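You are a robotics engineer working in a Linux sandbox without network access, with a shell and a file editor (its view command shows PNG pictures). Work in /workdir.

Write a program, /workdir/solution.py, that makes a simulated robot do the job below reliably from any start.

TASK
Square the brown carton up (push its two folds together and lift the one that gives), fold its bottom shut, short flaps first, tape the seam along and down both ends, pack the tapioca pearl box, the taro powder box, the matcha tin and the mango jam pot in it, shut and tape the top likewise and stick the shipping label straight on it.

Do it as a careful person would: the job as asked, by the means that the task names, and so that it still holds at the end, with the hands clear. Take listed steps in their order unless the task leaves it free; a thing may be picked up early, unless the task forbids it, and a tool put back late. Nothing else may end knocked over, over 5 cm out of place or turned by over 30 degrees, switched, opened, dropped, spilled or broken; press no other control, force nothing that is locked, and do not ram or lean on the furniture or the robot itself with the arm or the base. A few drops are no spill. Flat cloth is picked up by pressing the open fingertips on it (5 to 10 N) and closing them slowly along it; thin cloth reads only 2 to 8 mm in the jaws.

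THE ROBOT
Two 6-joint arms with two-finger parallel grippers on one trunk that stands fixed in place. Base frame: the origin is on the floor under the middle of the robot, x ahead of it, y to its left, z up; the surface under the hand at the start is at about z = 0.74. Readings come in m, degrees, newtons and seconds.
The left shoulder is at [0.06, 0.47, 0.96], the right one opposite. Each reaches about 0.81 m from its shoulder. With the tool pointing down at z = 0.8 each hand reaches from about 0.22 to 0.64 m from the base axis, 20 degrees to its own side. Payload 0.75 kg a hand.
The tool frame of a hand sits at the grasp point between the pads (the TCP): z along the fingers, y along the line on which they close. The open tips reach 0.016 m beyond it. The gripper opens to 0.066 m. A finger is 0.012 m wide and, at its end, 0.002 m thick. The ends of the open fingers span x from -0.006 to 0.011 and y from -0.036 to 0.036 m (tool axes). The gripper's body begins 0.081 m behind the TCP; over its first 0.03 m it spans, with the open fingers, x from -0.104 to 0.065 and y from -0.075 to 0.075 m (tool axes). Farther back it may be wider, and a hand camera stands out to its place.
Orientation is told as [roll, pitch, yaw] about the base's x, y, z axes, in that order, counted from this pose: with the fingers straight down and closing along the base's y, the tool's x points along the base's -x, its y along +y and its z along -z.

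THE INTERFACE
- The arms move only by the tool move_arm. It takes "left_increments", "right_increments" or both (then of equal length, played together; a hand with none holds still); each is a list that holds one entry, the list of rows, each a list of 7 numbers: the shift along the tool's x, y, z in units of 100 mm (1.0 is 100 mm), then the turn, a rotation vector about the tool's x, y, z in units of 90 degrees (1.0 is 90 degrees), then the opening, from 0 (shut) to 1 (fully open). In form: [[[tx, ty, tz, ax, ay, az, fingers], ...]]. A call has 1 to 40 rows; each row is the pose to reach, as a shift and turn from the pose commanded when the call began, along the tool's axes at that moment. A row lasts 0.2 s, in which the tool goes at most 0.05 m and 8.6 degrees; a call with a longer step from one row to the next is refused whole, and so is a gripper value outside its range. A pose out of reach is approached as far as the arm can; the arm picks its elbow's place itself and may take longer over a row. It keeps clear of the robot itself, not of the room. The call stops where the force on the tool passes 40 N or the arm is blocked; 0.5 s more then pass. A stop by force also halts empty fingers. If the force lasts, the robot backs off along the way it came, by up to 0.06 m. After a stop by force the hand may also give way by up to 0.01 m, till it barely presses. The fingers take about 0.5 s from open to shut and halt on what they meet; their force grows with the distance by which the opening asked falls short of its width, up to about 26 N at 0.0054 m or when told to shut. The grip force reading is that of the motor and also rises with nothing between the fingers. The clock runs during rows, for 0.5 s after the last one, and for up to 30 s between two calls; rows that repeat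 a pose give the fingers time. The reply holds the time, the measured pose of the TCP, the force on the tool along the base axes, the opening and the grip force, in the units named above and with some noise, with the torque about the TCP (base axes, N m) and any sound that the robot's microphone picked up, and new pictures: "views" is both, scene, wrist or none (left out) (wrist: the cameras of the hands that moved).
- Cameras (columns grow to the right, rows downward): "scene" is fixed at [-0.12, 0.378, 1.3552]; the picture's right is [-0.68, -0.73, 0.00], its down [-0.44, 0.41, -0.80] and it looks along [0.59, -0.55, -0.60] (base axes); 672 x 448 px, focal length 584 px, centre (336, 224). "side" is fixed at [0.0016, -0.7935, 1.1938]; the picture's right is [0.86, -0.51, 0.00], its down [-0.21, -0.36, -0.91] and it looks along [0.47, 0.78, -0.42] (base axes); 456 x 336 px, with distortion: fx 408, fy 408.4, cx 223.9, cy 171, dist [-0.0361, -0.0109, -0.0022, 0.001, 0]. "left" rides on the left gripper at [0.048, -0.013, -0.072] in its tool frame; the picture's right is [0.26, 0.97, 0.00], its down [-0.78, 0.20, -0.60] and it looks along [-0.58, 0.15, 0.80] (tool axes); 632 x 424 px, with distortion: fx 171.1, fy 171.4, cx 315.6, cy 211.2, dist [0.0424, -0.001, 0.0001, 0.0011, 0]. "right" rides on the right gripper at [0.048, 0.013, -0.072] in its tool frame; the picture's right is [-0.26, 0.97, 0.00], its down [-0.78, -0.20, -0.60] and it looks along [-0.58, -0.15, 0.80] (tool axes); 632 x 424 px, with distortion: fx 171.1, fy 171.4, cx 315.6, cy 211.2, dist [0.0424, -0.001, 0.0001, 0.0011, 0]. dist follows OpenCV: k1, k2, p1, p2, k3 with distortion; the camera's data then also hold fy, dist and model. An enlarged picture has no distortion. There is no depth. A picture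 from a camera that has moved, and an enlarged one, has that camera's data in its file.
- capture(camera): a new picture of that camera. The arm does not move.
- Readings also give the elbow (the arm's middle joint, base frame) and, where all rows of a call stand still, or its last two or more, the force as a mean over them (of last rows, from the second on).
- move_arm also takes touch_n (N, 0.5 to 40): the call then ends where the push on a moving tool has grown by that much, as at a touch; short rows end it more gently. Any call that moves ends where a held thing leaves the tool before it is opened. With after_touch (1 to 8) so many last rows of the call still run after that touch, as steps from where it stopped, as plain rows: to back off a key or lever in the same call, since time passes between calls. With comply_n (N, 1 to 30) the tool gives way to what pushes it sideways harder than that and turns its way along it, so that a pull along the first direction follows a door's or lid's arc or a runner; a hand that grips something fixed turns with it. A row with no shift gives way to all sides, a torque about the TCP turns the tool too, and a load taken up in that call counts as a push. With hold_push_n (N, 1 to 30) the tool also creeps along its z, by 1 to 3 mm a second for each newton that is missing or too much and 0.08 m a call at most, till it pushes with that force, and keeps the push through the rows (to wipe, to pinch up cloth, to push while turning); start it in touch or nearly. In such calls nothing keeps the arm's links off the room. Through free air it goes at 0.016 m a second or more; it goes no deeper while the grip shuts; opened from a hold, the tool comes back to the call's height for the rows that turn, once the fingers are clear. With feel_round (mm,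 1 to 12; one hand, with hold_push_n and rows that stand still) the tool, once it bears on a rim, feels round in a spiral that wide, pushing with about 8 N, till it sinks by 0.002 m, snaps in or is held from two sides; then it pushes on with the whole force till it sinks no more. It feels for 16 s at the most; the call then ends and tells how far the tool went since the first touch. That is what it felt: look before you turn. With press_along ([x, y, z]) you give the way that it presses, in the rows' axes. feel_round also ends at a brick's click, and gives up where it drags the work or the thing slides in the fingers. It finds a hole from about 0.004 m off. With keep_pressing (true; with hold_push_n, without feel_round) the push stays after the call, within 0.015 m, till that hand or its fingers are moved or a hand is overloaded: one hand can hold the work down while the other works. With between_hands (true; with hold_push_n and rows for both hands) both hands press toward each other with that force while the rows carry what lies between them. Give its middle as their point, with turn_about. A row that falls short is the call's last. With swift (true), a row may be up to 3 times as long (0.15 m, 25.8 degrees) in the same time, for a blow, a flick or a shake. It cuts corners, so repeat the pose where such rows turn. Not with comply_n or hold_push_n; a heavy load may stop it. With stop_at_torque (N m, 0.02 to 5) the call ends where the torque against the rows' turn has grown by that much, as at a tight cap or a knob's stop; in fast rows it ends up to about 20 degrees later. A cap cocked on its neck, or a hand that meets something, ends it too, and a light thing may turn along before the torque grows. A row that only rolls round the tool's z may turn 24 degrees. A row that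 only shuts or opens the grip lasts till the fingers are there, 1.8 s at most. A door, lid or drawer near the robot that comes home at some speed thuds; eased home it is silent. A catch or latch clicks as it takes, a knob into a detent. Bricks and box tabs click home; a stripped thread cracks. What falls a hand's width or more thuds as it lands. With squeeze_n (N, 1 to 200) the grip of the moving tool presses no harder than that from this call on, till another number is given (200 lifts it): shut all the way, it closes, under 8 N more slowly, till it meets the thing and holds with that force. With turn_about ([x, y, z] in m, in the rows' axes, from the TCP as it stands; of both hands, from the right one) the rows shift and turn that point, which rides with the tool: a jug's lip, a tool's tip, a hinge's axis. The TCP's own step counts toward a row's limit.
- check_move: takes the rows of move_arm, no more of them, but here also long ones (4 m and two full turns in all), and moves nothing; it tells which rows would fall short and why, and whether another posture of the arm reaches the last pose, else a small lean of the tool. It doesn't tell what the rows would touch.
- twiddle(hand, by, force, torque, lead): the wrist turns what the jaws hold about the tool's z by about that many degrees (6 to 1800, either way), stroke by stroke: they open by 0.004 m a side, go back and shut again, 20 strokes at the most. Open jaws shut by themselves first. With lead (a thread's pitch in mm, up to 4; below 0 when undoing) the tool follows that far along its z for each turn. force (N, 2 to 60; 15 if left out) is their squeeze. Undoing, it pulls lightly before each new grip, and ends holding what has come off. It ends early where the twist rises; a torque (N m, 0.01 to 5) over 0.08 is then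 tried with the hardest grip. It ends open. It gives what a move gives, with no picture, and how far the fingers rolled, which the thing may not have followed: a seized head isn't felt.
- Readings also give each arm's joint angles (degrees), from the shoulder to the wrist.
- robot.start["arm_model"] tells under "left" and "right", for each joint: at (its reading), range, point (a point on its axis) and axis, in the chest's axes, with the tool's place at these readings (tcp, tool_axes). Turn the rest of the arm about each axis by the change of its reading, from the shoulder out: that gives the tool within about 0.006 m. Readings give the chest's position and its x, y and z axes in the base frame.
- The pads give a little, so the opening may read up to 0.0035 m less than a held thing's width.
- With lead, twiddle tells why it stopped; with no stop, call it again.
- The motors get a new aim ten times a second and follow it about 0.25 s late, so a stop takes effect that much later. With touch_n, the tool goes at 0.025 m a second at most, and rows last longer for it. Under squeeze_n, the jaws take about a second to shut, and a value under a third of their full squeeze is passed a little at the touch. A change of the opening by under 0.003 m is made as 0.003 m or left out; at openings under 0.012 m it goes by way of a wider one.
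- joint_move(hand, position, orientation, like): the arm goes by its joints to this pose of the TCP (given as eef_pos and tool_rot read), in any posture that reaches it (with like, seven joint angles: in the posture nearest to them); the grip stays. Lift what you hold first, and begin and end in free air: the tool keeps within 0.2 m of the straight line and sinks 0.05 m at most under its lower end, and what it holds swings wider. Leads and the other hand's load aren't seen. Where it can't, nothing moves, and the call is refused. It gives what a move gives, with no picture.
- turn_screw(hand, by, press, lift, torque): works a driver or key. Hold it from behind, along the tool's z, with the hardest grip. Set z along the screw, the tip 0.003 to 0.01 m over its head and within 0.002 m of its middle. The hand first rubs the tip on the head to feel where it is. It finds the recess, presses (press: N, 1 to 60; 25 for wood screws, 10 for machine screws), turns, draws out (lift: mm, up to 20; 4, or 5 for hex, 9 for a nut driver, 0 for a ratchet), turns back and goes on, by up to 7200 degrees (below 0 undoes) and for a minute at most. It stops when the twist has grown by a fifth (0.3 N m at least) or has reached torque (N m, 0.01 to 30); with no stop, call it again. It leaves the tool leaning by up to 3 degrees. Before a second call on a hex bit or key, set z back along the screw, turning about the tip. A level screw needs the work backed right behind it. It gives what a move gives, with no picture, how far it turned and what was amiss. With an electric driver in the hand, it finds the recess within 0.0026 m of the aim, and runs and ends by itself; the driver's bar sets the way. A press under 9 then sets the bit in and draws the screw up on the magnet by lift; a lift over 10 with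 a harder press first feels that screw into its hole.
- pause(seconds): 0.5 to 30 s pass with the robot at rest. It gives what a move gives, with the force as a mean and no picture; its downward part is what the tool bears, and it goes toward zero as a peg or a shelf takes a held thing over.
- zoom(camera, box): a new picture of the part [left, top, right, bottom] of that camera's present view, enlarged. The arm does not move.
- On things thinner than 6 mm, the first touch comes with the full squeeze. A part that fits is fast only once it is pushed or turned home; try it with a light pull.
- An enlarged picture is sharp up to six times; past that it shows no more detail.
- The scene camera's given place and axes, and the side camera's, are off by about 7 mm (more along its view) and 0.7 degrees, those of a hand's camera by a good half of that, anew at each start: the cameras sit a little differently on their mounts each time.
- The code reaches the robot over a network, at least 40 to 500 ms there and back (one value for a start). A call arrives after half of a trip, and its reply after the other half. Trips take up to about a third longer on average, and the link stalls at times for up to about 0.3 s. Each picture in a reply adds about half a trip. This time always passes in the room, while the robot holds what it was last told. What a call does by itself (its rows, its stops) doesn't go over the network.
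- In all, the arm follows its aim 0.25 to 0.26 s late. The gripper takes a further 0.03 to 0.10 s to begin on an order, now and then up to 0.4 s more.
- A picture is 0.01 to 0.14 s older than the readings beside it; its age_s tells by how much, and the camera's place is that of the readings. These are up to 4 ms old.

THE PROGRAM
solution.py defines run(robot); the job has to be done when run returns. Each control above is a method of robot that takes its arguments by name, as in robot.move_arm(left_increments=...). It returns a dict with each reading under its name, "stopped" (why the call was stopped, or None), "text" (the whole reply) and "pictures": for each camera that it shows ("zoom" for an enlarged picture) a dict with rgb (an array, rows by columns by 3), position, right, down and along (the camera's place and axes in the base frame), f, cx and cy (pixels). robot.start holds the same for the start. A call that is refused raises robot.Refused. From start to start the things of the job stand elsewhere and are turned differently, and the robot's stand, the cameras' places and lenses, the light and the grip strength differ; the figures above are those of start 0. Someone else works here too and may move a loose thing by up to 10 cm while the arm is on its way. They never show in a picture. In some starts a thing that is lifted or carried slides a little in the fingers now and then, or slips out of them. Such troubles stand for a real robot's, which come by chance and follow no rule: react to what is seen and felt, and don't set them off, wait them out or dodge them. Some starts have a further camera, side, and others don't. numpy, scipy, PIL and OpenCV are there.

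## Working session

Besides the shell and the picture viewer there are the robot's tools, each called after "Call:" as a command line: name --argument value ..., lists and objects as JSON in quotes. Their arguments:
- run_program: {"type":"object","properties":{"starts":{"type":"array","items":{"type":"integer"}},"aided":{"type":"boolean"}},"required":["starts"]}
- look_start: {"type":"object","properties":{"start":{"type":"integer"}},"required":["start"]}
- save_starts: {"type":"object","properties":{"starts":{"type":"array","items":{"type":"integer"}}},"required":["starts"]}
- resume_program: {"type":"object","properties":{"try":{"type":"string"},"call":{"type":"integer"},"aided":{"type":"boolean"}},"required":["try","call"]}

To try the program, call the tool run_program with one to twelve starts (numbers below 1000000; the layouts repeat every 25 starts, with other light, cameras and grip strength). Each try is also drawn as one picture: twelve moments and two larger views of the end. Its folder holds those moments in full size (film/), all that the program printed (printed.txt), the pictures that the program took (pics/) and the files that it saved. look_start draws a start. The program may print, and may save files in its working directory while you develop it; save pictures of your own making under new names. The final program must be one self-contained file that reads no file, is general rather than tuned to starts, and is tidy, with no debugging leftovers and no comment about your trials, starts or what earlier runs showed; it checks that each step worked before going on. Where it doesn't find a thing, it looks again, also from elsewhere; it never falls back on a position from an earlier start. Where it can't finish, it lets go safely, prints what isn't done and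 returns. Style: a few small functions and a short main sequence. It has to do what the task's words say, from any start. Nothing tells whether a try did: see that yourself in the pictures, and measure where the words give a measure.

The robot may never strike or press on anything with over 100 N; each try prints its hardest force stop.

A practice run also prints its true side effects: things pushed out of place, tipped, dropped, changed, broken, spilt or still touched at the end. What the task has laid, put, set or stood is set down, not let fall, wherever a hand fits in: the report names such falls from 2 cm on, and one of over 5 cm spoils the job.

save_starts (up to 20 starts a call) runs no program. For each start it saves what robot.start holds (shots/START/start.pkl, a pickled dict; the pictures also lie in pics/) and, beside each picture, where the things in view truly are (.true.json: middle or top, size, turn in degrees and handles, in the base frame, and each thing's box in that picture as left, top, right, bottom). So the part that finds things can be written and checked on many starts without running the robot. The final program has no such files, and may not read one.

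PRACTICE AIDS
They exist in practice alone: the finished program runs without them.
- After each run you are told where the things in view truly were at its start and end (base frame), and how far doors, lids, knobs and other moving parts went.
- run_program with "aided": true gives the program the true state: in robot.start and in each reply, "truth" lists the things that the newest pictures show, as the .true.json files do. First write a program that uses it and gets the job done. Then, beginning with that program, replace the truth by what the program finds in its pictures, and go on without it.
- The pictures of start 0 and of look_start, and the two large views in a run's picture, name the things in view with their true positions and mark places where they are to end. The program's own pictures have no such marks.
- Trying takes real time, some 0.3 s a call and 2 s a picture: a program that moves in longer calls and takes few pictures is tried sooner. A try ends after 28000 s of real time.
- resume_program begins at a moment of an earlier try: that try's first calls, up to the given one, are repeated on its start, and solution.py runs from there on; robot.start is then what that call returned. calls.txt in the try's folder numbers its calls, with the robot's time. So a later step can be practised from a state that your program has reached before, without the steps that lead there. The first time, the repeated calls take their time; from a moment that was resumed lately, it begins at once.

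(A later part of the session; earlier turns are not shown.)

```bash
cd /workdir && cat src/b_camera.py src/c_model.py
```

```text
# ---------------------------------------------------------------- cameras

PIXEL = 1 / 171                         # radians
CELL = 0.004
AREA = (0.16, 0.76), (-0.78, 0.5)       # the part of the table on which things may be
ARM_ERRORS = {'base': vec(5, 2.5, 2.5), 'offset': vec(1, 0.5, 0.5, 3, 2, 3), 'mount': vec(3, 3, 4, 0.4, 0.4, 0.4)}
COLOURS = {                             # log red/green, log blue/green and log green, against the table's
    'black': ((0.11, 0.1, -1.6), (0.15, 0.15, 0.35)),
    'table': ((0, 0, -0.15), (0.05, 0.055, 0.45)),
    'card': ((0.33, -0.21, -0.3), (0.06, 0.07, 0.55)),
    'slate': ((0.07, 0.17, -0.7), (0.05, 0.06, 0.3)),
    'white': ((0.13, 0.09, 0.3), (0.045, 0.05, 0.4)),
    'cream': ((0.17, -0.01, 0.3), (0.045, 0.045, 0.45)),
    'purple': ((0.22, 0.33, 0), (0.08, 0.09, 0.6)),
    'green': ((-0.18, -0.5, -0.5), (0.12, 0.2, 0.6)),
    'orange': ((0.53, -0.7, -0.3), (0.09, 0.25, 0.6)),
    'red': ((1.1, 0.03, -0.9), (0.25, 0.15, 0.6)),
}


def project(cam, points):
    d = np.asarray(points) - cam['position']
    depth = np.maximum(d @ cam['along'], 1e-3)
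    x, y = d @ cam['right'] / depth, d @ cam['down'] / depth
    if 'dist' in cam:
        k1, k2, p1, p2, _ = cam['dist']
        r2 = np.minimum(x * x + y * y, 8)
        scale = 1 + k1 * r2 + k2 * r2 * r2
        x, y = (x * scale + 2 * p1 * x * y + p2 * (r2 + 2 * x * x),
                y * scale + p1 * (r2 + 2 * y * y) + 2 * p2 * x * y)
    return np.stack([cam['f'] * x + cam['cx'], cam.get('fy', cam['f']) * y + cam['cy']], -1)


class View:
    """A picture from a hand's camera, with each pixel sorted by its colour."""

    def __init__(self, arm, picture):
        self.arm, self.q, self.cam = arm, arm.q, dict(picture)
        pos, rot = chain(arm.side, arm.q)[2:]
        self.seat = rot.T @ (picture['position'] - pos)
        self.seat_axes = rot.T @ np.column_stack([picture[key] for key in ('right', 'down', 'along')])
        self.locate()
        self.rgb = picture['rgb'].astype(np.float32)
        r, g, b = np.log(cv2.GaussianBlur(self.rgb, (0, 0), 0.7) + 3).transpose(2, 0, 1)
        self.tones = np.dstack([r - g, b - g, g])
        if arm.table is None:
            tones = self.sample(self.tones, grid((0.27, 0.6), (-0.55, 0.3), TABLE)).reshape(-1, 3)
            tones = tones[tones[:, 2] > np.log(60)]
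            green = tones[:, 0] + tones[:, 1] / 2
            arm.table = np.median(tones[green < np.percentile(green, 35)], axis=0)
        self.tones -= arm.table
        misfit = [np.square((self.tones - np.float32(mean)) / np.float32(spread)) @ np.ones(3, np.float32)
                  for mean, spread in COLOURS.values()]
        self.colours = np.argmin(misfit, axis=0).astype(np.uint8)
        self.colours[np.min(misfit, axis=0) > 16] = len(COLOURS)

    def locate(self):
        pos, rot = self.arm.tool_at(self.q + self.arm.offset)
        self.eye = pos + rot @ (self.seat + self.arm.mount[:3] / 1000)
        self.axes = rot @ rotmat(np.radians(self.arm.mount[3:])) @ self.seat_axes
        self.cam.update(zip(('position', 'right', 'down', 'along'), (self.eye, *self.axes.T)))

    def sample(self, image, points, how=cv2.INTER_NEAREST):
        """The image at these points (rows by columns by 3). What is out of sight is black, like the robot."""
        return cv2.remap(image, project(self.cam, points).astype(np.float32), None, how)


def palette(names):
    return np.array([name in names.split() for name in [*COLOURS, 'other']])


def grid(xs, ys, z):
    return np.dstack(np.broadcast_arrays(np.arange(*xs, CELL)[:, None], np.arange(*ys, CELL), z))


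def hits(eye, points, boxes):
    """For the rays from the eye through the points, whether they meet each of the boxes."""
    centres, axes, halves = boxes
    start = np.einsum('kj,kji->ki', eye - centres, axes)
    way = np.tensordot(points - eye, axes, (-1, 1)) + 1e-12
    middle, half = -start / way, halves / np.abs(way)
    return (middle + half).min(-1) > np.maximum((middle - half).max(-1), 0)


class Model:
    """What a thing looks like. build(numbers) gives its parts: boxes, their colours and the colours round them.
    The numbers are millimetres and degrees; spread tells how far off they may be."""

    def __init__(self, build, numbers, spread, spacing=0.012):
        self.build, self.numbers, self.spread = build, np.array(numbers, float), np.array(spread, float)
        parts = build(self.numbers)
        self.owner = np.repeat(range(len(parts)), [len(part[0]) for part in parts])
        self.inside, self.outside = (np.array([palette(part[k]) for part in parts]) for k in (1, 2))
        counts = (2 * self.boxes(self.numbers)[2] / spacing + 0.5).astype(int)
        self.marks = np.array([(k, axis, *np.roll(((2 * t + 1) / count - 1, u, v), axis))
                               for (k, axis), count in np.ndenumerate(counts)
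                               for t in range(count) for u in (-1, 1) for v in (-1, 1)])
        self.box, self.axis = self.marks[:, :2].T.astype(int)
        self.part = self.owner[self.box]

    def boxes(self, numbers):
        return [np.array(column) for column in zip(*(b for part in self.build(numbers) for b in part[0]))]

    def edges(self, numbers):
        """Marks on the boxes' edges, and the edges' directions."""
        centres, axes, halves = (column[self.box] for column in self.boxes(numbers))
        return (centres + np.einsum('kij,kj->ki', axes, halves * self.marks[:, 2:]),
                axes[np.arange(len(axes)), :, self.axis])


def seek(views, model, yaws):
    """Try the model at every place on the table and keep the one at which its rims show their colours best."""
    here = np.r_[0, 0, 0, model.numbers[3:]]
    (points, ways), (centres, axes, halves) = model.edges(here), model.boxes(here)
    out = np.cross(ways, Z)
    out *= np.sign(((points - centres[model.box]) * out).sum(1))[:, None]
    covered = np.abs(np.einsum('pkj,kji->pki', (points + 0.004 * out)[:, None] - centres, axes)) < halves + 1e-4
    rim = (np.abs(ways[:, 2]) < 0.1) & ~(covered.all(2) & (model.owner == model.part[:, None])).any(1)
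    levels = np.round(points[:, 2] / 0.008)
    layers = []
    for part, height in set(zip(model.part[rim], levels[rim])):
        own = rim & (model.part == part) & (levels == height)
        seen = np.array([view.sample(view.colours, grid(*AREA, points[own, 2].mean())) for view in views])
        for colours, shift in ((model.inside[part], -0.003), (model.outside[part], 0.005)):
            share = (colours[seen] & (seen > 0)).sum(0) / ((seen > 0).sum(0) + 0.5)
            layers.append((share.astype(np.float32), (points + shift * out)[own],
                           own.sum() / (rim & (model.part == part)).sum(), part * 2 + (shift > 0)))
    best, size = (-1,), int(np.linalg.norm(points[:, :2], axis=1).max() / CELL) + 4
    for yaw in yaws:
        totals = np.zeros((2 * len(model.inside), *share.shape))
        for share, spots, weight, k in layers:
            kernel = np.zeros((2 * size + 1,) * 2, np.float32)
            np.add.at(kernel, tuple(np.round(turn(Z, yaw)[:2] @ spots.T / CELL).astype(int) + size), weight / len(spots))
            totals[k] += cv2.filter2D(share, -1, kernel, borderType=cv2.BORDER_CONSTANT)
        merit = np.exp(np.log(totals + 0.05).mean(0))
        best = max(best, (merit.max(), *grid(*AREA, 0)[np.unravel_index(merit.argmax(), merit.shape)][:2] * 1000, yaw))
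    model.numbers[:3] = best[1:]
    return best[0]


def outline(view, model, reach):
    """Seek the model's outline within so many pixels. Gives the marks found, for each the plane through the
    eye in which it was seen, and how many marks were in sight."""
    boxes, (points, ways) = model.boxes(model.numbers), model.edges(model.numbers)
    rays = points - view.eye
    across = np.cross(rays, ways)
    across *= PIXEL * np.linalg.norm(rays, axis=1)[:, None] / np.linalg.norm(across, axis=1)[:, None]
    across *= np.sign(((points - boxes[0][model.box]) * across).sum(1))[:, None]
    marks = np.arange(len(points))
    for shift in (0.05, 1.5, 3, -1.5):
        met = hits(view.eye, (points + shift * across)[marks], boxes) & (model.owner == model.part[marks, None])
        marks = marks[met.any(1) == (shift < 0)]
    if not len(marks):
        return marks, np.zeros((0, 3)), 0
    steps = np.arange(-reach - 3, reach + 3.1, 0.5)
    line = points[marks, None] + across[marks, None] * steps[:, None]
    seen = view.sample(view.colours, line)
    inner, outer = (uniform_filter1d(colours[model.part[marks, None], seen] * 1.0, 4)
                    for colours in (model.inside, model.outside))
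    merit = inner[:, 2:-10] * outer[:, 11:-1]
    rows, k = np.arange(len(marks)), np.argmax(gaussian_filter1d(merit, 1) - 0.3 * np.abs(steps[6:-6]) / reach, 1)
    rgb = view.sample(view.rgb, line, cv2.INTER_LINEAR)[rows[:, None], k[:, None] + np.arange(13)]
    start, end = rgb[:, :3].mean(1, keepdims=True), rgb[:, -3:].mean(1, keepdims=True)
    contrast = start - end              # mostly one of hue, since a thing's rim is often shaded
    contrast -= 0.9 * start * (contrast * start).sum(2, keepdims=True) / ((start ** 2).sum(2, keepdims=True) + 1)
    share = np.clip(((rgb - end) * contrast).sum(2) / (((start - end) * contrast).sum(2) + 1), -0.2, 1.2)
    shift = steps[k + 6] + (share[:, 2:-2].sum(1) - 4.5) / 2
    planes = np.cross(rays[marks] + across[marks] * shift[:, None], ways[marks]) @ view.axes
    good = merit[rows, k] > 0.5
    return marks[good], planes[good] / np.linalg.norm(planes[good], axis=1)[:, None], (good | (seen > 0).all(1)).sum()


def fit(views, model, reaches=(8, 4, 2, 2), arms=()):
    """Bring the model's outline onto the pictures; the errors of these arms are found along with it.
    Notes the share of the outline that agrees, in each picture and in all, and the doubt left in each number."""
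    owners = [(model, 'numbers', model.numbers, model.spread)]
    owners += [(arm, key, 0 * spread, spread) for arm in arms for key, spread in ARM_ERRORS.items()]
    guess, spread = (np.concatenate([owner[k] for owner in owners]) for k in (2, 3))

    def misfit(x):
        for (owner, key, *_), part in zip(owners, np.split(x, np.cumsum([len(o[2]) for o in owners]))):
            setattr(owner, key, part)
        for view in views if arms else ():
            view.locate()
        points = model.edges(model.numbers)[0]
        rays = np.vstack([(points[m] - view.eye) @ view.axes for view, m in zip(views, marks)])
        return (rays * np.vstack(planes)).sum(1) / np.linalg.norm(rays, axis=1) / PIXEL

    x = np.concatenate([getattr(owner, key) for owner, key, *_ in owners])
    for reach in reaches:
        marks, planes, counts = zip(*(outline(view, model, reach) for view in views))
        slopes = np.array([misfit(x + 0.01 * step) for step in np.eye(len(x))])
        errors = misfit(x)
        slopes, change = (slopes - errors).T / 0.01, np.zeros(len(x))
        for scale in np.geomspace(reach, reach / 5, 8):
            weighted = slopes.T / (1 + ((errors + slopes @ change) / scale) ** 2) / (reach / 2) ** 2
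            doubt = np.linalg.inv(weighted @ slopes + np.diag(spread ** -2.0))
            change = doubt @ ((guess - x) / spread ** 2 - weighted @ errors)
        x = x + change
        agree = np.split(np.abs(misfit(x)) < 1, np.cumsum([len(m) for m in marks])[:-1])
    model.found = marks, planes
    model.shares = np.array([a.sum() / (count + 1) for a, count in zip(agree, counts)])
    model.share = sum(map(sum, agree)) / (sum(counts) + 1)
    model.doubt = np.sqrt(np.diag(doubt))[:len(model.numbers)]


# ---------------------------------------------------------------- the things

LENGTH, WIDTH, HEIGHT, FLAP, CARD = 0.24, 0.17, 0.1, 0.0865, 0.0035
GOODS = {'tapioca pearl box': (0.095, 0.052, 0.04), 'taro powder box': (0.085, 0.05, 0.036),
         'matcha tin': (0.054, 0.054, 0.041), 'mango jam pot': (0.054, 0.054, 0.041)}
STRAIGHT, SHORT_FOLDED, SHUT = (0, 0, 0, 0), (82, 0, 82, 0), (90, 90, 90, 90)     # far, left, near, right flap
STANCES = {                             # the carton's axes, the height of its middle, and its lower flaps
    'lying': (np.column_stack([-Y, Z, -X]), CARD, STRAIGHT),
    'on its flaps': (np.eye(3), 0.137, STRAIGHT),
    'on its end': (turn(Y, -90), 0.1235, SHUT),
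    'upright': (np.eye(3), 0.054, SHUT),
}


class Place:
    """A level frame. Poses in it are given by the fingertips."""

    def __init__(self, centre, yaw):
        self.centre, self.yaw, self.axes = np.array(centre, float), yaw, turn(Z, yaw)

    def at(self, *point):
        return self.centre + self.axes @ point

    def shifted(self, *point):
        return Place(self.at(*point), self.yaw)

    def toward(self, other, share):
        return Place(self.centre + (other.centre - self.centre) * share, self.yaw + (other.yaw - self.yaw) * share)

    def near(self, other, metres, degrees):
        return np.linalg.norm(self.centre - other.centre) < metres and abs(self.yaw - other.yaw) < degrees

    def pose(self, tips, rot, grip=None):
        return self.at(*(tips - TIP * rot[:, 2])), self.axes @ rot, grip

    def numbers(self):
        return np.r_[self.centre[:2] * 1000, self.yaw]


def spot(numbers):
    """The place on the table that a model's first three numbers tell."""
    return Place((numbers[0] / 1000, numbers[1] / 1000, TABLE), numbers[2])


def placed(boxes, origin, axes):
    return [(origin + axes @ centre, axes @ own, half) for centre, own, half in boxes]


def carton_boxes(stance, place, angle, top, bottom):
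    """Walls and flaps. The place of a lying carton is the middle of the long wall on which it lies."""
    boxes, short = [], level(angle)
    walls = [(X * LENGTH, short, WIDTH), (short * WIDTH, -X, LENGTH),
             (-X * LENGTH, -short, WIDTH), (-short * WIDTH, X, LENGTH)]
    for k, (across, along, length) in enumerate(walls):
        out = vec(along[1], -along[0], 0)
        middle, hinge = (across + CARD * out) / 2, HEIGHT / 2 + (0.0005 if k % 2 else -0.003)
        boxes.append(box(middle, np.column_stack([along, out, Z]), (length, CARD, 2 * hinge)))
        for side, bend in ((1, top[k]), (-1, bottom[k])):
            axes = turn(along, -side * bend) @ np.column_stack([along, out, side * Z])
            boxes.append(box(middle + side * hinge * Z + axes[:, 2] * FLAP / 2, axes, (length - 0.004, CARD, FLAP)))
    axes, height, _ = STANCES[stance]
    middle = height * Z + (stance == 'lying') * axes @ short * WIDTH / 2
    return placed(boxes, place.at(*middle), place.axes @ axes)


def carton_model(stance, place, angle=90, top=STRAIGHT):
    """Its numbers are the place, the angle of the corners and the bends of the upper and lower flaps."""
    def build(n):
        return [(carton_boxes(stance, spot(n), n[3], n[4:8], n[8:]), 'card', 'table white cream slate purple green')]
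    return Model(build, (*place.numbers(), angle, *top, *STANCES[stance][2]), (20, 20, 10, 10, *[5] * 4, *[2] * 4))


def flat_model(place):
    return Model(lambda n: [(carton_boxes('lying', spot(n), 2, STRAIGHT, STRAIGHT), 'card', 'table')],
                 place.numbers(), (50, 50, 20))


def disc(centre, radius, thickness, count=8):
    size = 2 * radius * 0.995, 2 * radius * np.tan(np.pi / count / 2), thickness
    return [box(centre, turn(Z, a), size) for a in np.arange(count) * 180 / count]


def block(size, colours, middle=(0, 0)):
    return [box((*middle, size[2] / 2), np.eye(3), size)], colours, 'table card'


def pot(colour):
    return [(disc((0, 0, 0.035), 0.027, 0.012), colour, 'table card white cream'),
            (disc((0, 0, 0.0408), 0.0205, 0.0004), 'white cream', colour)]


LOOKS = {                               # each thing's parts, and the yaws at which to seek it
    'tapioca pearl box': ([block(GOODS['tapioca pearl box'], 'cream white')], range(0, 180, 6)),
    'taro powder box': ([block(GOODS['taro powder box'], 'purple')], range(0, 180, 6)),
    'matcha tin': (pot('green'), [0]),
    'mango jam pot': (pot('orange'), [0]),
    'label': ([([box((0, 0, 0.075), np.eye(3), (0.114, 0.076, 0.0004))], 'white cream', 'slate black table'),
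               block((0.118, 0.12, 0.074), 'slate', (0.026, 0))], range(-60, 61, 6)),
    'tape gun': ([([box((0, 0, 0.029), np.eye(3), (0.127, 0.0195, 0.0325))], 'red', 'table card white'),
                  (disc((0.1245, 0.0265, 0.029), 0.0528, 0.053, 12), 'orange', 'table card white'),
                  (disc((0.1245, 0.0265, 0.055), 0.0377, 0.0004, 12), 'red', 'orange')], range(-180, 180, 4)),
}


def thing_model(name, place):
    def build(numbers):
        at = spot(numbers)
        return [(placed(boxes, at.centre + (place.centre[2] - TABLE) * Z, at.axes), *colours)
                for boxes, *colours in LOOKS[name][0]]
    return Model(build, place.numbers(), (20, 20, 20), 0.008)


def solid(name, place):
    """The boxes that a thing fills."""
    if name == 'tape gun':
        boxes = [*LOOKS[name][0][0][0], *disc((0.1245, 0.0265, 0.029), 0.053, 0.058, 4),
                 box((0.195, -0.018, 0.029), np.eye(3), (0.095, 0.06, 0.058))]
    elif name in GOODS and GOODS[name][0] == GOODS[name][1]:
        boxes = disc((0, 0, 0.0205), 0.027, 0.041, 4)
    else:
        boxes = [b for part in LOOKS[name][0] for b in part[0]]
    return placed(boxes, place.centre, place.axes)
```

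```bash
cd /workdir && cat src/c_search.py src/e_flaps.py src/f_goods.py
```

```text
# ---------------------------------------------------------------- finding the things

LOOKOUTS = {                            # position, and azimuth, lean and roll; a hand waits at its first one
    'left': [((0.36, 0.24, 1.06), (-45, 15, 0)), ((0.5, 0.31, 1.04), (-90, 65, -130)),
             ((0.44, 0.01, 0.93), (-110, 20, 40)), ((0.28, -0.1, 1.0), (-10, 65, -170)),
             ((0.27, -0.09, 0.97), (-40, 50, -50)), ((0.28, -0.11, 1.02), (-120, 55, -170))],
    'right': [((0.36, -0.42, 1.06), (30, 15, 0)), ((0.33, -0.55, 1.0), (90, 60, 50)),
              ((0.32, -0.12, 0.95), (-40, 70, 120)), ((0.39, -0.23, 0.94), (-50, 45, -160)),
              ((0.29, 0.05, 0.93), (120, 5, 180)), ((0.51, -0.37, 0.95), (70, 60, -160))],
}


def park(rig, *arms):
    for arm in arms:
        pos, angles = LOOKOUTS[arm.side][0]
        rig.travel(arm, vec(*pos), tool(*angles))


def look(rig, arm):
    rig.call('pause', seconds=0.5)
    return View(arm, rig.call('capture', camera=arm.side)['pictures'][arm.side])


def tour(rig, arms):
    """Views from those of their lookouts to which the arms can get."""
    for arm in arms:
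        for pos, angles in LOOKOUTS[arm.side]:
            room = Room(FIXTURES + rig.boxes(), rig.other(arm).balls())
            if room.clearance(arm.balls(arm.joints_for(vec(*pos), tool(*angles)))) > 0.02:
                rig.travel(arm, vec(*pos), tool(*angles))
                yield look(rig, arm)
        park(rig, arm)


def spotted(views, model, yaws):
    """Fit the model where it is expected, or else wherever it is on the table."""
    expected = model.numbers
    for anywhere in (False, True):
        model.numbers = expected.copy()
        if anywhere:
            seek(views, model, yaws)
        fit(views, model, (16, 8, 4, 2, 2))
        if model.share > 0.5 and model.doubt[:2].max() < 2:
            return True
    model.numbers = expected
    return False


def agrees(rig, model, share=0.6, arms=None):
    """Whether the hands see the model from where they are."""
    fit([look(rig, arm) for arm in arms or rig.arms], model, (24, 12, 6, 3, 2))
    rig.note('agrees', model)
    return model.share > share


def find(rig, name, model, yaws, views, arms):
    """Look from elsewhere too, till the model fits."""
    views, more = list(views), tour(rig, arms)
    while not spotted(views, model, yaws):
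        views.append(next(more, None))
        if views[-1] is None:
            raise Failed(f'the {name} is not to be seen')
    rig.places[name] = spot(model.numbers)
    return rig.places[name]


def locate(rig, name, views):
    """Find one of the rigid things."""
    model = thing_model(name, rig.places.get(name, spot((0, 0, 0))))
    place = find(rig, name, model, LOOKS[name][1], views, {view.arm: None for view in views})
    rig.things[name] = solid(name, place)
    return place


def confirm(rig, arm, name):
    """A last look from close by, before the hand goes for a thing."""
    before, aim = rig.places[name], arm.aim
    if not locate(rig, name, [look(rig, arm)]).near(before, 0.015, 12) or arm.aim is not aim:
        raise Failed(f'the {name} is not where it was')
    return rig.places[name]


def find_carton(rig, model, arms):
    """Find the carton, which is expected to be like the model. Gives its place."""
    rig.things['carton'] = model.build(model.numbers)[0][0]
    park(rig, *arms)
    yaws = model.numbers[2] + np.arange(-45, 46, 3)
    place = find(rig, 'carton', model, yaws, [look(rig, arm) for arm in arms], arms)
    rig.things['carton'] = model.build(model.numbers)[0][0]
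    return place


def inside(points, boxes, reach):
    """Whether the points lie over or under any of the boxes, or within reach of that."""
    return np.any([(np.abs((points + (centre - points)[..., 2:] * Z - centre) @ axes) < half + reach).all(-1)
                   for centre, axes, half in boxes], axis=0)


def map_table(rig, views):
    """How far it is from each spot to the table's edge, or to a thing that is fixed or hard to reach."""
    cells, fixed = grid(*AREA, TABLE), ['label'] + [name for name in GOODS if rig.places[name].centre[0] > 0.55]
    free = np.any([palette('table')[view.sample(view.colours, cells)] for view in views], axis=0)
    free = binary_opening(free, iterations=2) | inside(cells, rig.things['carton'], 0.012)
    free = binary_closing(free | inside(cells, rig.boxes('carton', *fixed), 0.03), iterations=2)
    free &= ~inside(cells, [b for name in fixed for b in rig.things[name]], 0)
    rig.spare = CELL * distance_transform_edt(free)


def spare(rig, points):
    return map_coordinates(rig.spare, ((np.array(points)[:, :2] - np.array(AREA)[:, 0]) / CELL).T, order=1).min()


def survey(rig):
    """Learn the arms' errors from the outline of the flat carton, then find everything."""
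    rig.things = {'unknown': [box((0.5, 0, TABLE), np.eye(3), (1, 1.4, 0.17)),
                              box((0.85, -0.1, 0.9), np.eye(3), (0.44, 0.9, 0.5))]}
    for _ in range(3):
        park(rig, *rig.arms)
        views, flat = list(tour(rig, rig.arms)), flat_model(spot((0, 0, 0)))
        seek(views, flat, range(-60, 61, 3))
        fit(views, flat, (24, 12, 6, 3, 2, 2), rig.arms)
        if np.sort(flat.shares)[1] > 0.5:
            break
    else:
        raise Failed('the flat carton is not to be seen')
    for arm in rig.arms:
        arm.aim_q, arm.aim = arm.q + arm.offset, arm.pose()
    rig.things['carton'], rig.places['carton'] = flat.build(flat.numbers)[0][0], spot(flat.numbers)
    for name in LOOKS:
        locate(rig, name, views)
    del rig.things['unknown']
    map_table(rig, views)


def look_round(rig):
    """Find the loose things on the table anew."""
    views = list(tour(rig, rig.arms))
    for name in ('tape gun', *GOODS):
        model = thing_model(name, rig.places[name])
        if name not in rig.packed and spotted(views, model, LOOKS[name][1]):
            rig.places[name] = spot(model.numbers)
            rig.things[name] = solid(name, rig.places[name])


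# ---------------------------------------------------------------- the carton's flaps

def fold_short_flap(rig, rim, end, depth):
    """Pinch the flap and turn it, which can't skew the carton; then crease it with one finger."""
    arm, upright = rig.right, tool(90, 29)
    hinge = vec(end * LENGTH / 2, 0.03, -CARD)

    def bend(angle):
        return turn(Y, -end * angle)

    def pinch(angle, reach=0.056):
        return rim.pose(hinge + bend(angle) @ vec(end * CARD / 2, 0, reach), bend(angle) @ upright)

    def press(angle, lean=0, width=0.048):
        tips = hinge + bend(angle) @ vec(end * CARD, 0, 0.056) - bend(lean) @ X * end * width / 2
        return rim.pose(tips, bend(lean) @ upright, width / OPEN)

    rig.travel(arm, *pinch(0, 0.11)[:2], 1)
    rig.move({arm: [pinch(0)]}, step=0.012)
    rig.go(arm, grip=0)
    rig.move({arm: [pinch(angle) for angle in range(8, 57, 8)]}, step=0.015)
    arm.push = rim.axes @ bend(60) @ X * -end * 4
    rig.move({arm: [pinch(57)] + [press(56 + 18 * t ** 0.7, 56 * (1 - t), 0.01 + 0.038 * min(1, 1.3 * t))
                                  for t in np.arange(1, 13) / 12]})
    arm.push = -5 * Z
    rig.move({arm: [press(angle) for angle in np.linspace(84, depth, 7)]}, step=0.012)
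    rig.call('pause', seconds=12)
    arm.push = 0 * Z
    rig.move({arm: [press(angle) for angle in np.linspace(depth - 14, 62, 5)]})
    rig.go(arm, arm.aim[0] + 0.1 * Z)


def fold_short_flaps(rig, rim, depth):
    """The left hand bears on the edge of a long flap, so that the carton stays where it is."""
    pos, rot, _ = rim.pose(vec(0, 0.064, FLAP + 0.0065), tool(-80, 85))
    rig.travel(rig.left, pos + 0.03 * Z, rot, 1)
    rig.go(rig.left, pos, step=0.01)
    rig.left.push = -14 * Z
    rig.go(rig.left)
    for end in (-1, 1):
        fold_short_flap(rig, rim, end, depth)
    rig.left.push = 0 * Z
    rig.go(rig.left, pos + 0.03 * Z)


def on_flap(side, angle, gap=CARD, reach=0.06):
    """A point on the outside of the left (1) or right (-1) long flap."""
    return side * WIDTH / 2 * Y + turn(X, side * angle) @ vec(0, side * gap, reach)


def fold_long_flaps(rig, rim):
    """Ends with the left hand holding both flaps shut."""
    left, right = rig.left, rig.right

    def wedge(height, grip):
        return rim.pose(vec(0, -0.001, height), tool(90, 12), grip)

    def on_left(angle, gap=CARD):
        """One finger is on the flap; once that is shut, the other one is on the wall below."""
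        rot = tool(-68, 40, -90)
        tip = on_flap(1, angle, gap, min(0.06, 0.042 + (90 - angle) / 1500))
        return rim.pose(tip - 0.05 * X - OPEN / 2 * rot[:, 1] * np.sign(rot[2, 1]), rot, 1)

    def on_right(*point):
        return rim.pose(on_flap(-1, *point) - 0.02 * X, tool(90, 25), 1)

    def astride(angle, gap=CARD):
        rot = tool(-40, 40)
        return rim.pose(on_flap(1, angle, gap) - 0.07 * X - OPEN / 2 * rot[:, 1], rot, 1)

    def push(side, angle):
        return rim.axes @ turn(X, side * angle) @ Y * -side * 7.5

    # Short flaps that stand a little high jam the long ones: the right fingers spread between them and bear down.
    rig.travel(left, *on_left(0, 0.03))
    rig.travel(right, *wedge(0.11, 0.5))
    rig.move({right: [wedge(0.012, 0.5)]}, step=0.015)
    rig.go(right, grip=1)
    rig.move({right: [wedge(-0.017, 1)], left: [on_left(0)]}, step=0.008)
    for angle in (15, 35, 60):
        left.push, right.push = push(1, angle), push(-1, 0) * np.cos(np.radians(angle))
        rig.move({left: [on_left(angle)], right: [wedge(-0.017, 1)]}, step=0.008)
        if left.trail() > 0.022:
            raise Failed('a long flap is jammed')
    right.push = 0 * Z
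    rig.go(right, grip=0.5)
    rig.move({right: [wedge(0.11, 0.5)]})
    rig.travel(right, *on_right(0, 0.03))
    left.push = -12 * Z
    rig.move({left: [on_left(angle) for angle in (70, 80, 90)], right: [on_right(0, 0.02)] * 3}, step=0.01)
    rig.move({right: [on_right(0)]}, step=0.008)
    for angle in (20, 40, 60, 80, 88):
        left.push, right.push = push(1, 0) * np.cos(np.radians(angle)) - 12 * Z, push(-1, angle)
        rig.move({left: [on_left(90)], right: [on_right(angle)]}, step=0.008)
    left.push, right.push = 0 * Z, -12 * Z
    rig.move({left: [on_left(70), on_left(45, 0.015), astride(40, 0.02)], right: [on_right(90)] * 3})
    left.push = -6 * Z
    rig.move({left: [astride(angle) for angle in range(50, 91, 10)]}, step=0.01)
    left.push, right.push = -18 * Z, 0 * Z
    rig.go(left)
    rig.move({right: [on_right(90, 0.05, 0.01)]})


# ---------------------------------------------------------------- the goods

BITE = 0.007                            # from the top of a thing down to the grasp point
PACKING = 15, 180                       # the lean and roll with which a hand fits into the carton
SLOTS = (1, 1), (1, -1), (-1, 1), (-1, -1)      # far or near, left or right
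ASIDE = range(260, 501, 40), range(100, 381, 40), range(-90, 90, 30)        # x, y and yaw of spots out of the way
HANDY = range(280, 461, 20), range(-45, 61, 15), range(0, 46, 15)           # and of spots that both hands reach


def hold(name, place, spin, lean, roll):
    """The pose of a hand that holds one of the goods across its width."""
    return place.at(0, 0, GOODS[name][2] - BITE), place.axes @ tool(spin, lean, roll)


def bulk(name, place):
    """One of the goods as balls."""
    length, width, height = GOODS[name]
    return np.array([(*place.at(end * (length - width) / 2, 0, height / 2), 0.033) for end in (-1, 1)])


def free_spots(rig, name, ranges):
    """(merit, place) for the places at which the thing has room."""
    room, places = Room(rig.boxes(name)), [spot(numbers) for numbers in product(*ranges)]
    gaps = [min(room.clearance(bulk(name, place)), spare(rig, bulk(name, place)) - 0.025) for place in places]
    return [(min(1, gap / 0.025), place) for gap, place in zip(gaps, places) if gap > 0]


def grip_ease(rig, arm, name, place, grip):
    pos, rot = hold(name, place, *grip)
    return rig.ease(arm, [(pos, rot), (pos + 0.07 * Z, rot)], name)


def grips(name, styles):
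    length, width, _ = GOODS[name]
    return [(spin, *style) for spin in range(0, 360, 180 if length > width else 20) for style in styles]


def packing_grip(rig, name, place):
    return max((grip_ease(rig, rig.right, name, place, grip), grip) for grip in grips(name, [PACKING]))


def plan_carry(rig, name, spots):
    """The best arm, grip and spot for bringing a thing to one of the spots, which are (merit, place)."""
    styles = list(product((0, 15, 30, 45), (0, 180)))
    takes = sorted(((grip_ease(rig, arm, name, rig.places[name], grip) - 0.002 * grip[1], k, grip)
                    for k, arm in enumerate(rig.arms) for grip in grips(name, styles)), reverse=True)
    best, plan = 0, None
    for take, k, grip in takes[:30]:
        for merit, place in sorted(spots, key=lambda spot: -spot[0]):
            if min(take, merit) > best + 0.02:
                value = min(take, merit, grip_ease(rig, rig.arms[k], name, place, grip))
                if value > best:
                    best, plan = value, (rig.arms[k], grip, place)
    return plan


def shut_on(rig, arm, name, width):
    if arm.trail() > 0.01:
        raise Failed(f'something is in the way of the hand at the {name}')
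    rig.go(arm, grip=0)
    if abs(arm.width - width) > 0.006:
        raise Failed(f'the {name} is not in the fingers')


def pick(rig, arm, name, grip):
    park(rig, rig.other(arm))
    pos, rot = hold(name, rig.places[name], *grip)
    rig.travel(arm, pos + 0.07 * Z, rot, 1)
    place = confirm(rig, arm, name)
    pos, rot = hold(name, place, *grip)
    rig.go(arm, pos + 0.05 * Z, rot)
    rig.go(arm, pos, step=0.012)
    shut_on(rig, arm, name, GOODS[name][1])
    del rig.things[name]
    arm.load = [(*rot.T @ (ball[:3] - pos), ball[3]) for ball in bulk(name, place)]
    arm.weight, arm.source = (1.3, np.zeros(3)), (pos, rot)
    rig.go(arm, pos + 0.07 * Z)


def put(rig, arm, pos, rot, way=(0.07 * Z,)):
    """Come down by way of these offsets, let go and go back."""
    rig.travel(arm, pos + way[0], rot)
    rig.move({arm: [(pos + offset, rot, None) for offset in (*way[1:], 0.015 * Z)]}, step=0.012)
    arm.unload()
    rig.go(arm, pos, step=0.005)
    rig.go(arm, grip=1)
    rig.move({arm: [(pos + offset, rot, None) for offset in way[::-1]]}, step=0.02)


def shift(rig, name, *choices):
    """Bring one of the goods to a spot from the first of the lists that an arm can serve."""
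    plan = next(filter(None, (plan_carry(rig, name, spots) for spots in choices)), None)
    if not plan:
        raise Failed(f'the {name} is out of reach')
    arm, grip, place = plan
    pick(rig, arm, name, grip)
    put(rig, arm, *hold(name, place, *grip))
    rig.places[name] = place
    locate(rig, name, [look(rig, arm)])


def stow(rig, name, carton, end, side):
    """The hand is nearly as wide as the carton: it swings its fingers aside and threads in end by end."""
    _, width, height = GOODS[name]
    swing = turn(X, 15 * side)
    pos = vec(end * 0.055, side * 0.012, 2 * CARD) + swing @ vec(0, side * width / 2, height - BITE)
    way = [carton.axes @ vec(0, side * out, up) for out, up in
           ((0.002, 0.21), (0.002, 0.08), (-0.009, 0.068), (-0.009, 0.04), (0, 0.03))]
    put(rig, rig.right, carton.at(*pos), carton.axes @ swing @ tool(90 - 90 * end, *PACKING), way)


def clear_way(rig, zone):
    """Move the goods that are in the zone aside, if need be from hand to hand by way of the table."""
    for _ in range(10):
        blocking = [name for name in GOODS if Room(zone).clearance(bulk(name, rig.places[name])) < 0]
        if not blocking:
            return
        name = max(blocking, key=lambda name: rig.places[name].centre[1])
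        shift(rig, name, free_spots(rig, name, ASIDE), free_spots(rig, name, HANDY))
    raise Failed('there is no room for the carton')


def pack(rig, name):
    carton = find_carton(rig, carton_model('upright', rig.places['carton']), rig.arms)
    if packing_grip(rig, name, rig.places[name])[0] < 0.3:
        shift(rig, name, [(min(merit, packing_grip(rig, name, place)[0]), place)
                          for merit, place in free_spots(rig, name, HANDY)])
    ease, grip = packing_grip(rig, name, rig.places[name])
    if ease < 0:
        raise Failed(f'the {name} is out of reach')
    pick(rig, rig.right, name, grip)
    end, side = SLOTS[len(rig.packed)]
    stow(rig, name, carton, end, side)
    if not agrees(rig, thing_model(name, carton.shifted(0.055 * end, 0.035 * side, 2 * CARD)), 0.4, [rig.right]):
        raise Failed(f'the {name} is not in the carton')
    rig.packed.append(name)
```

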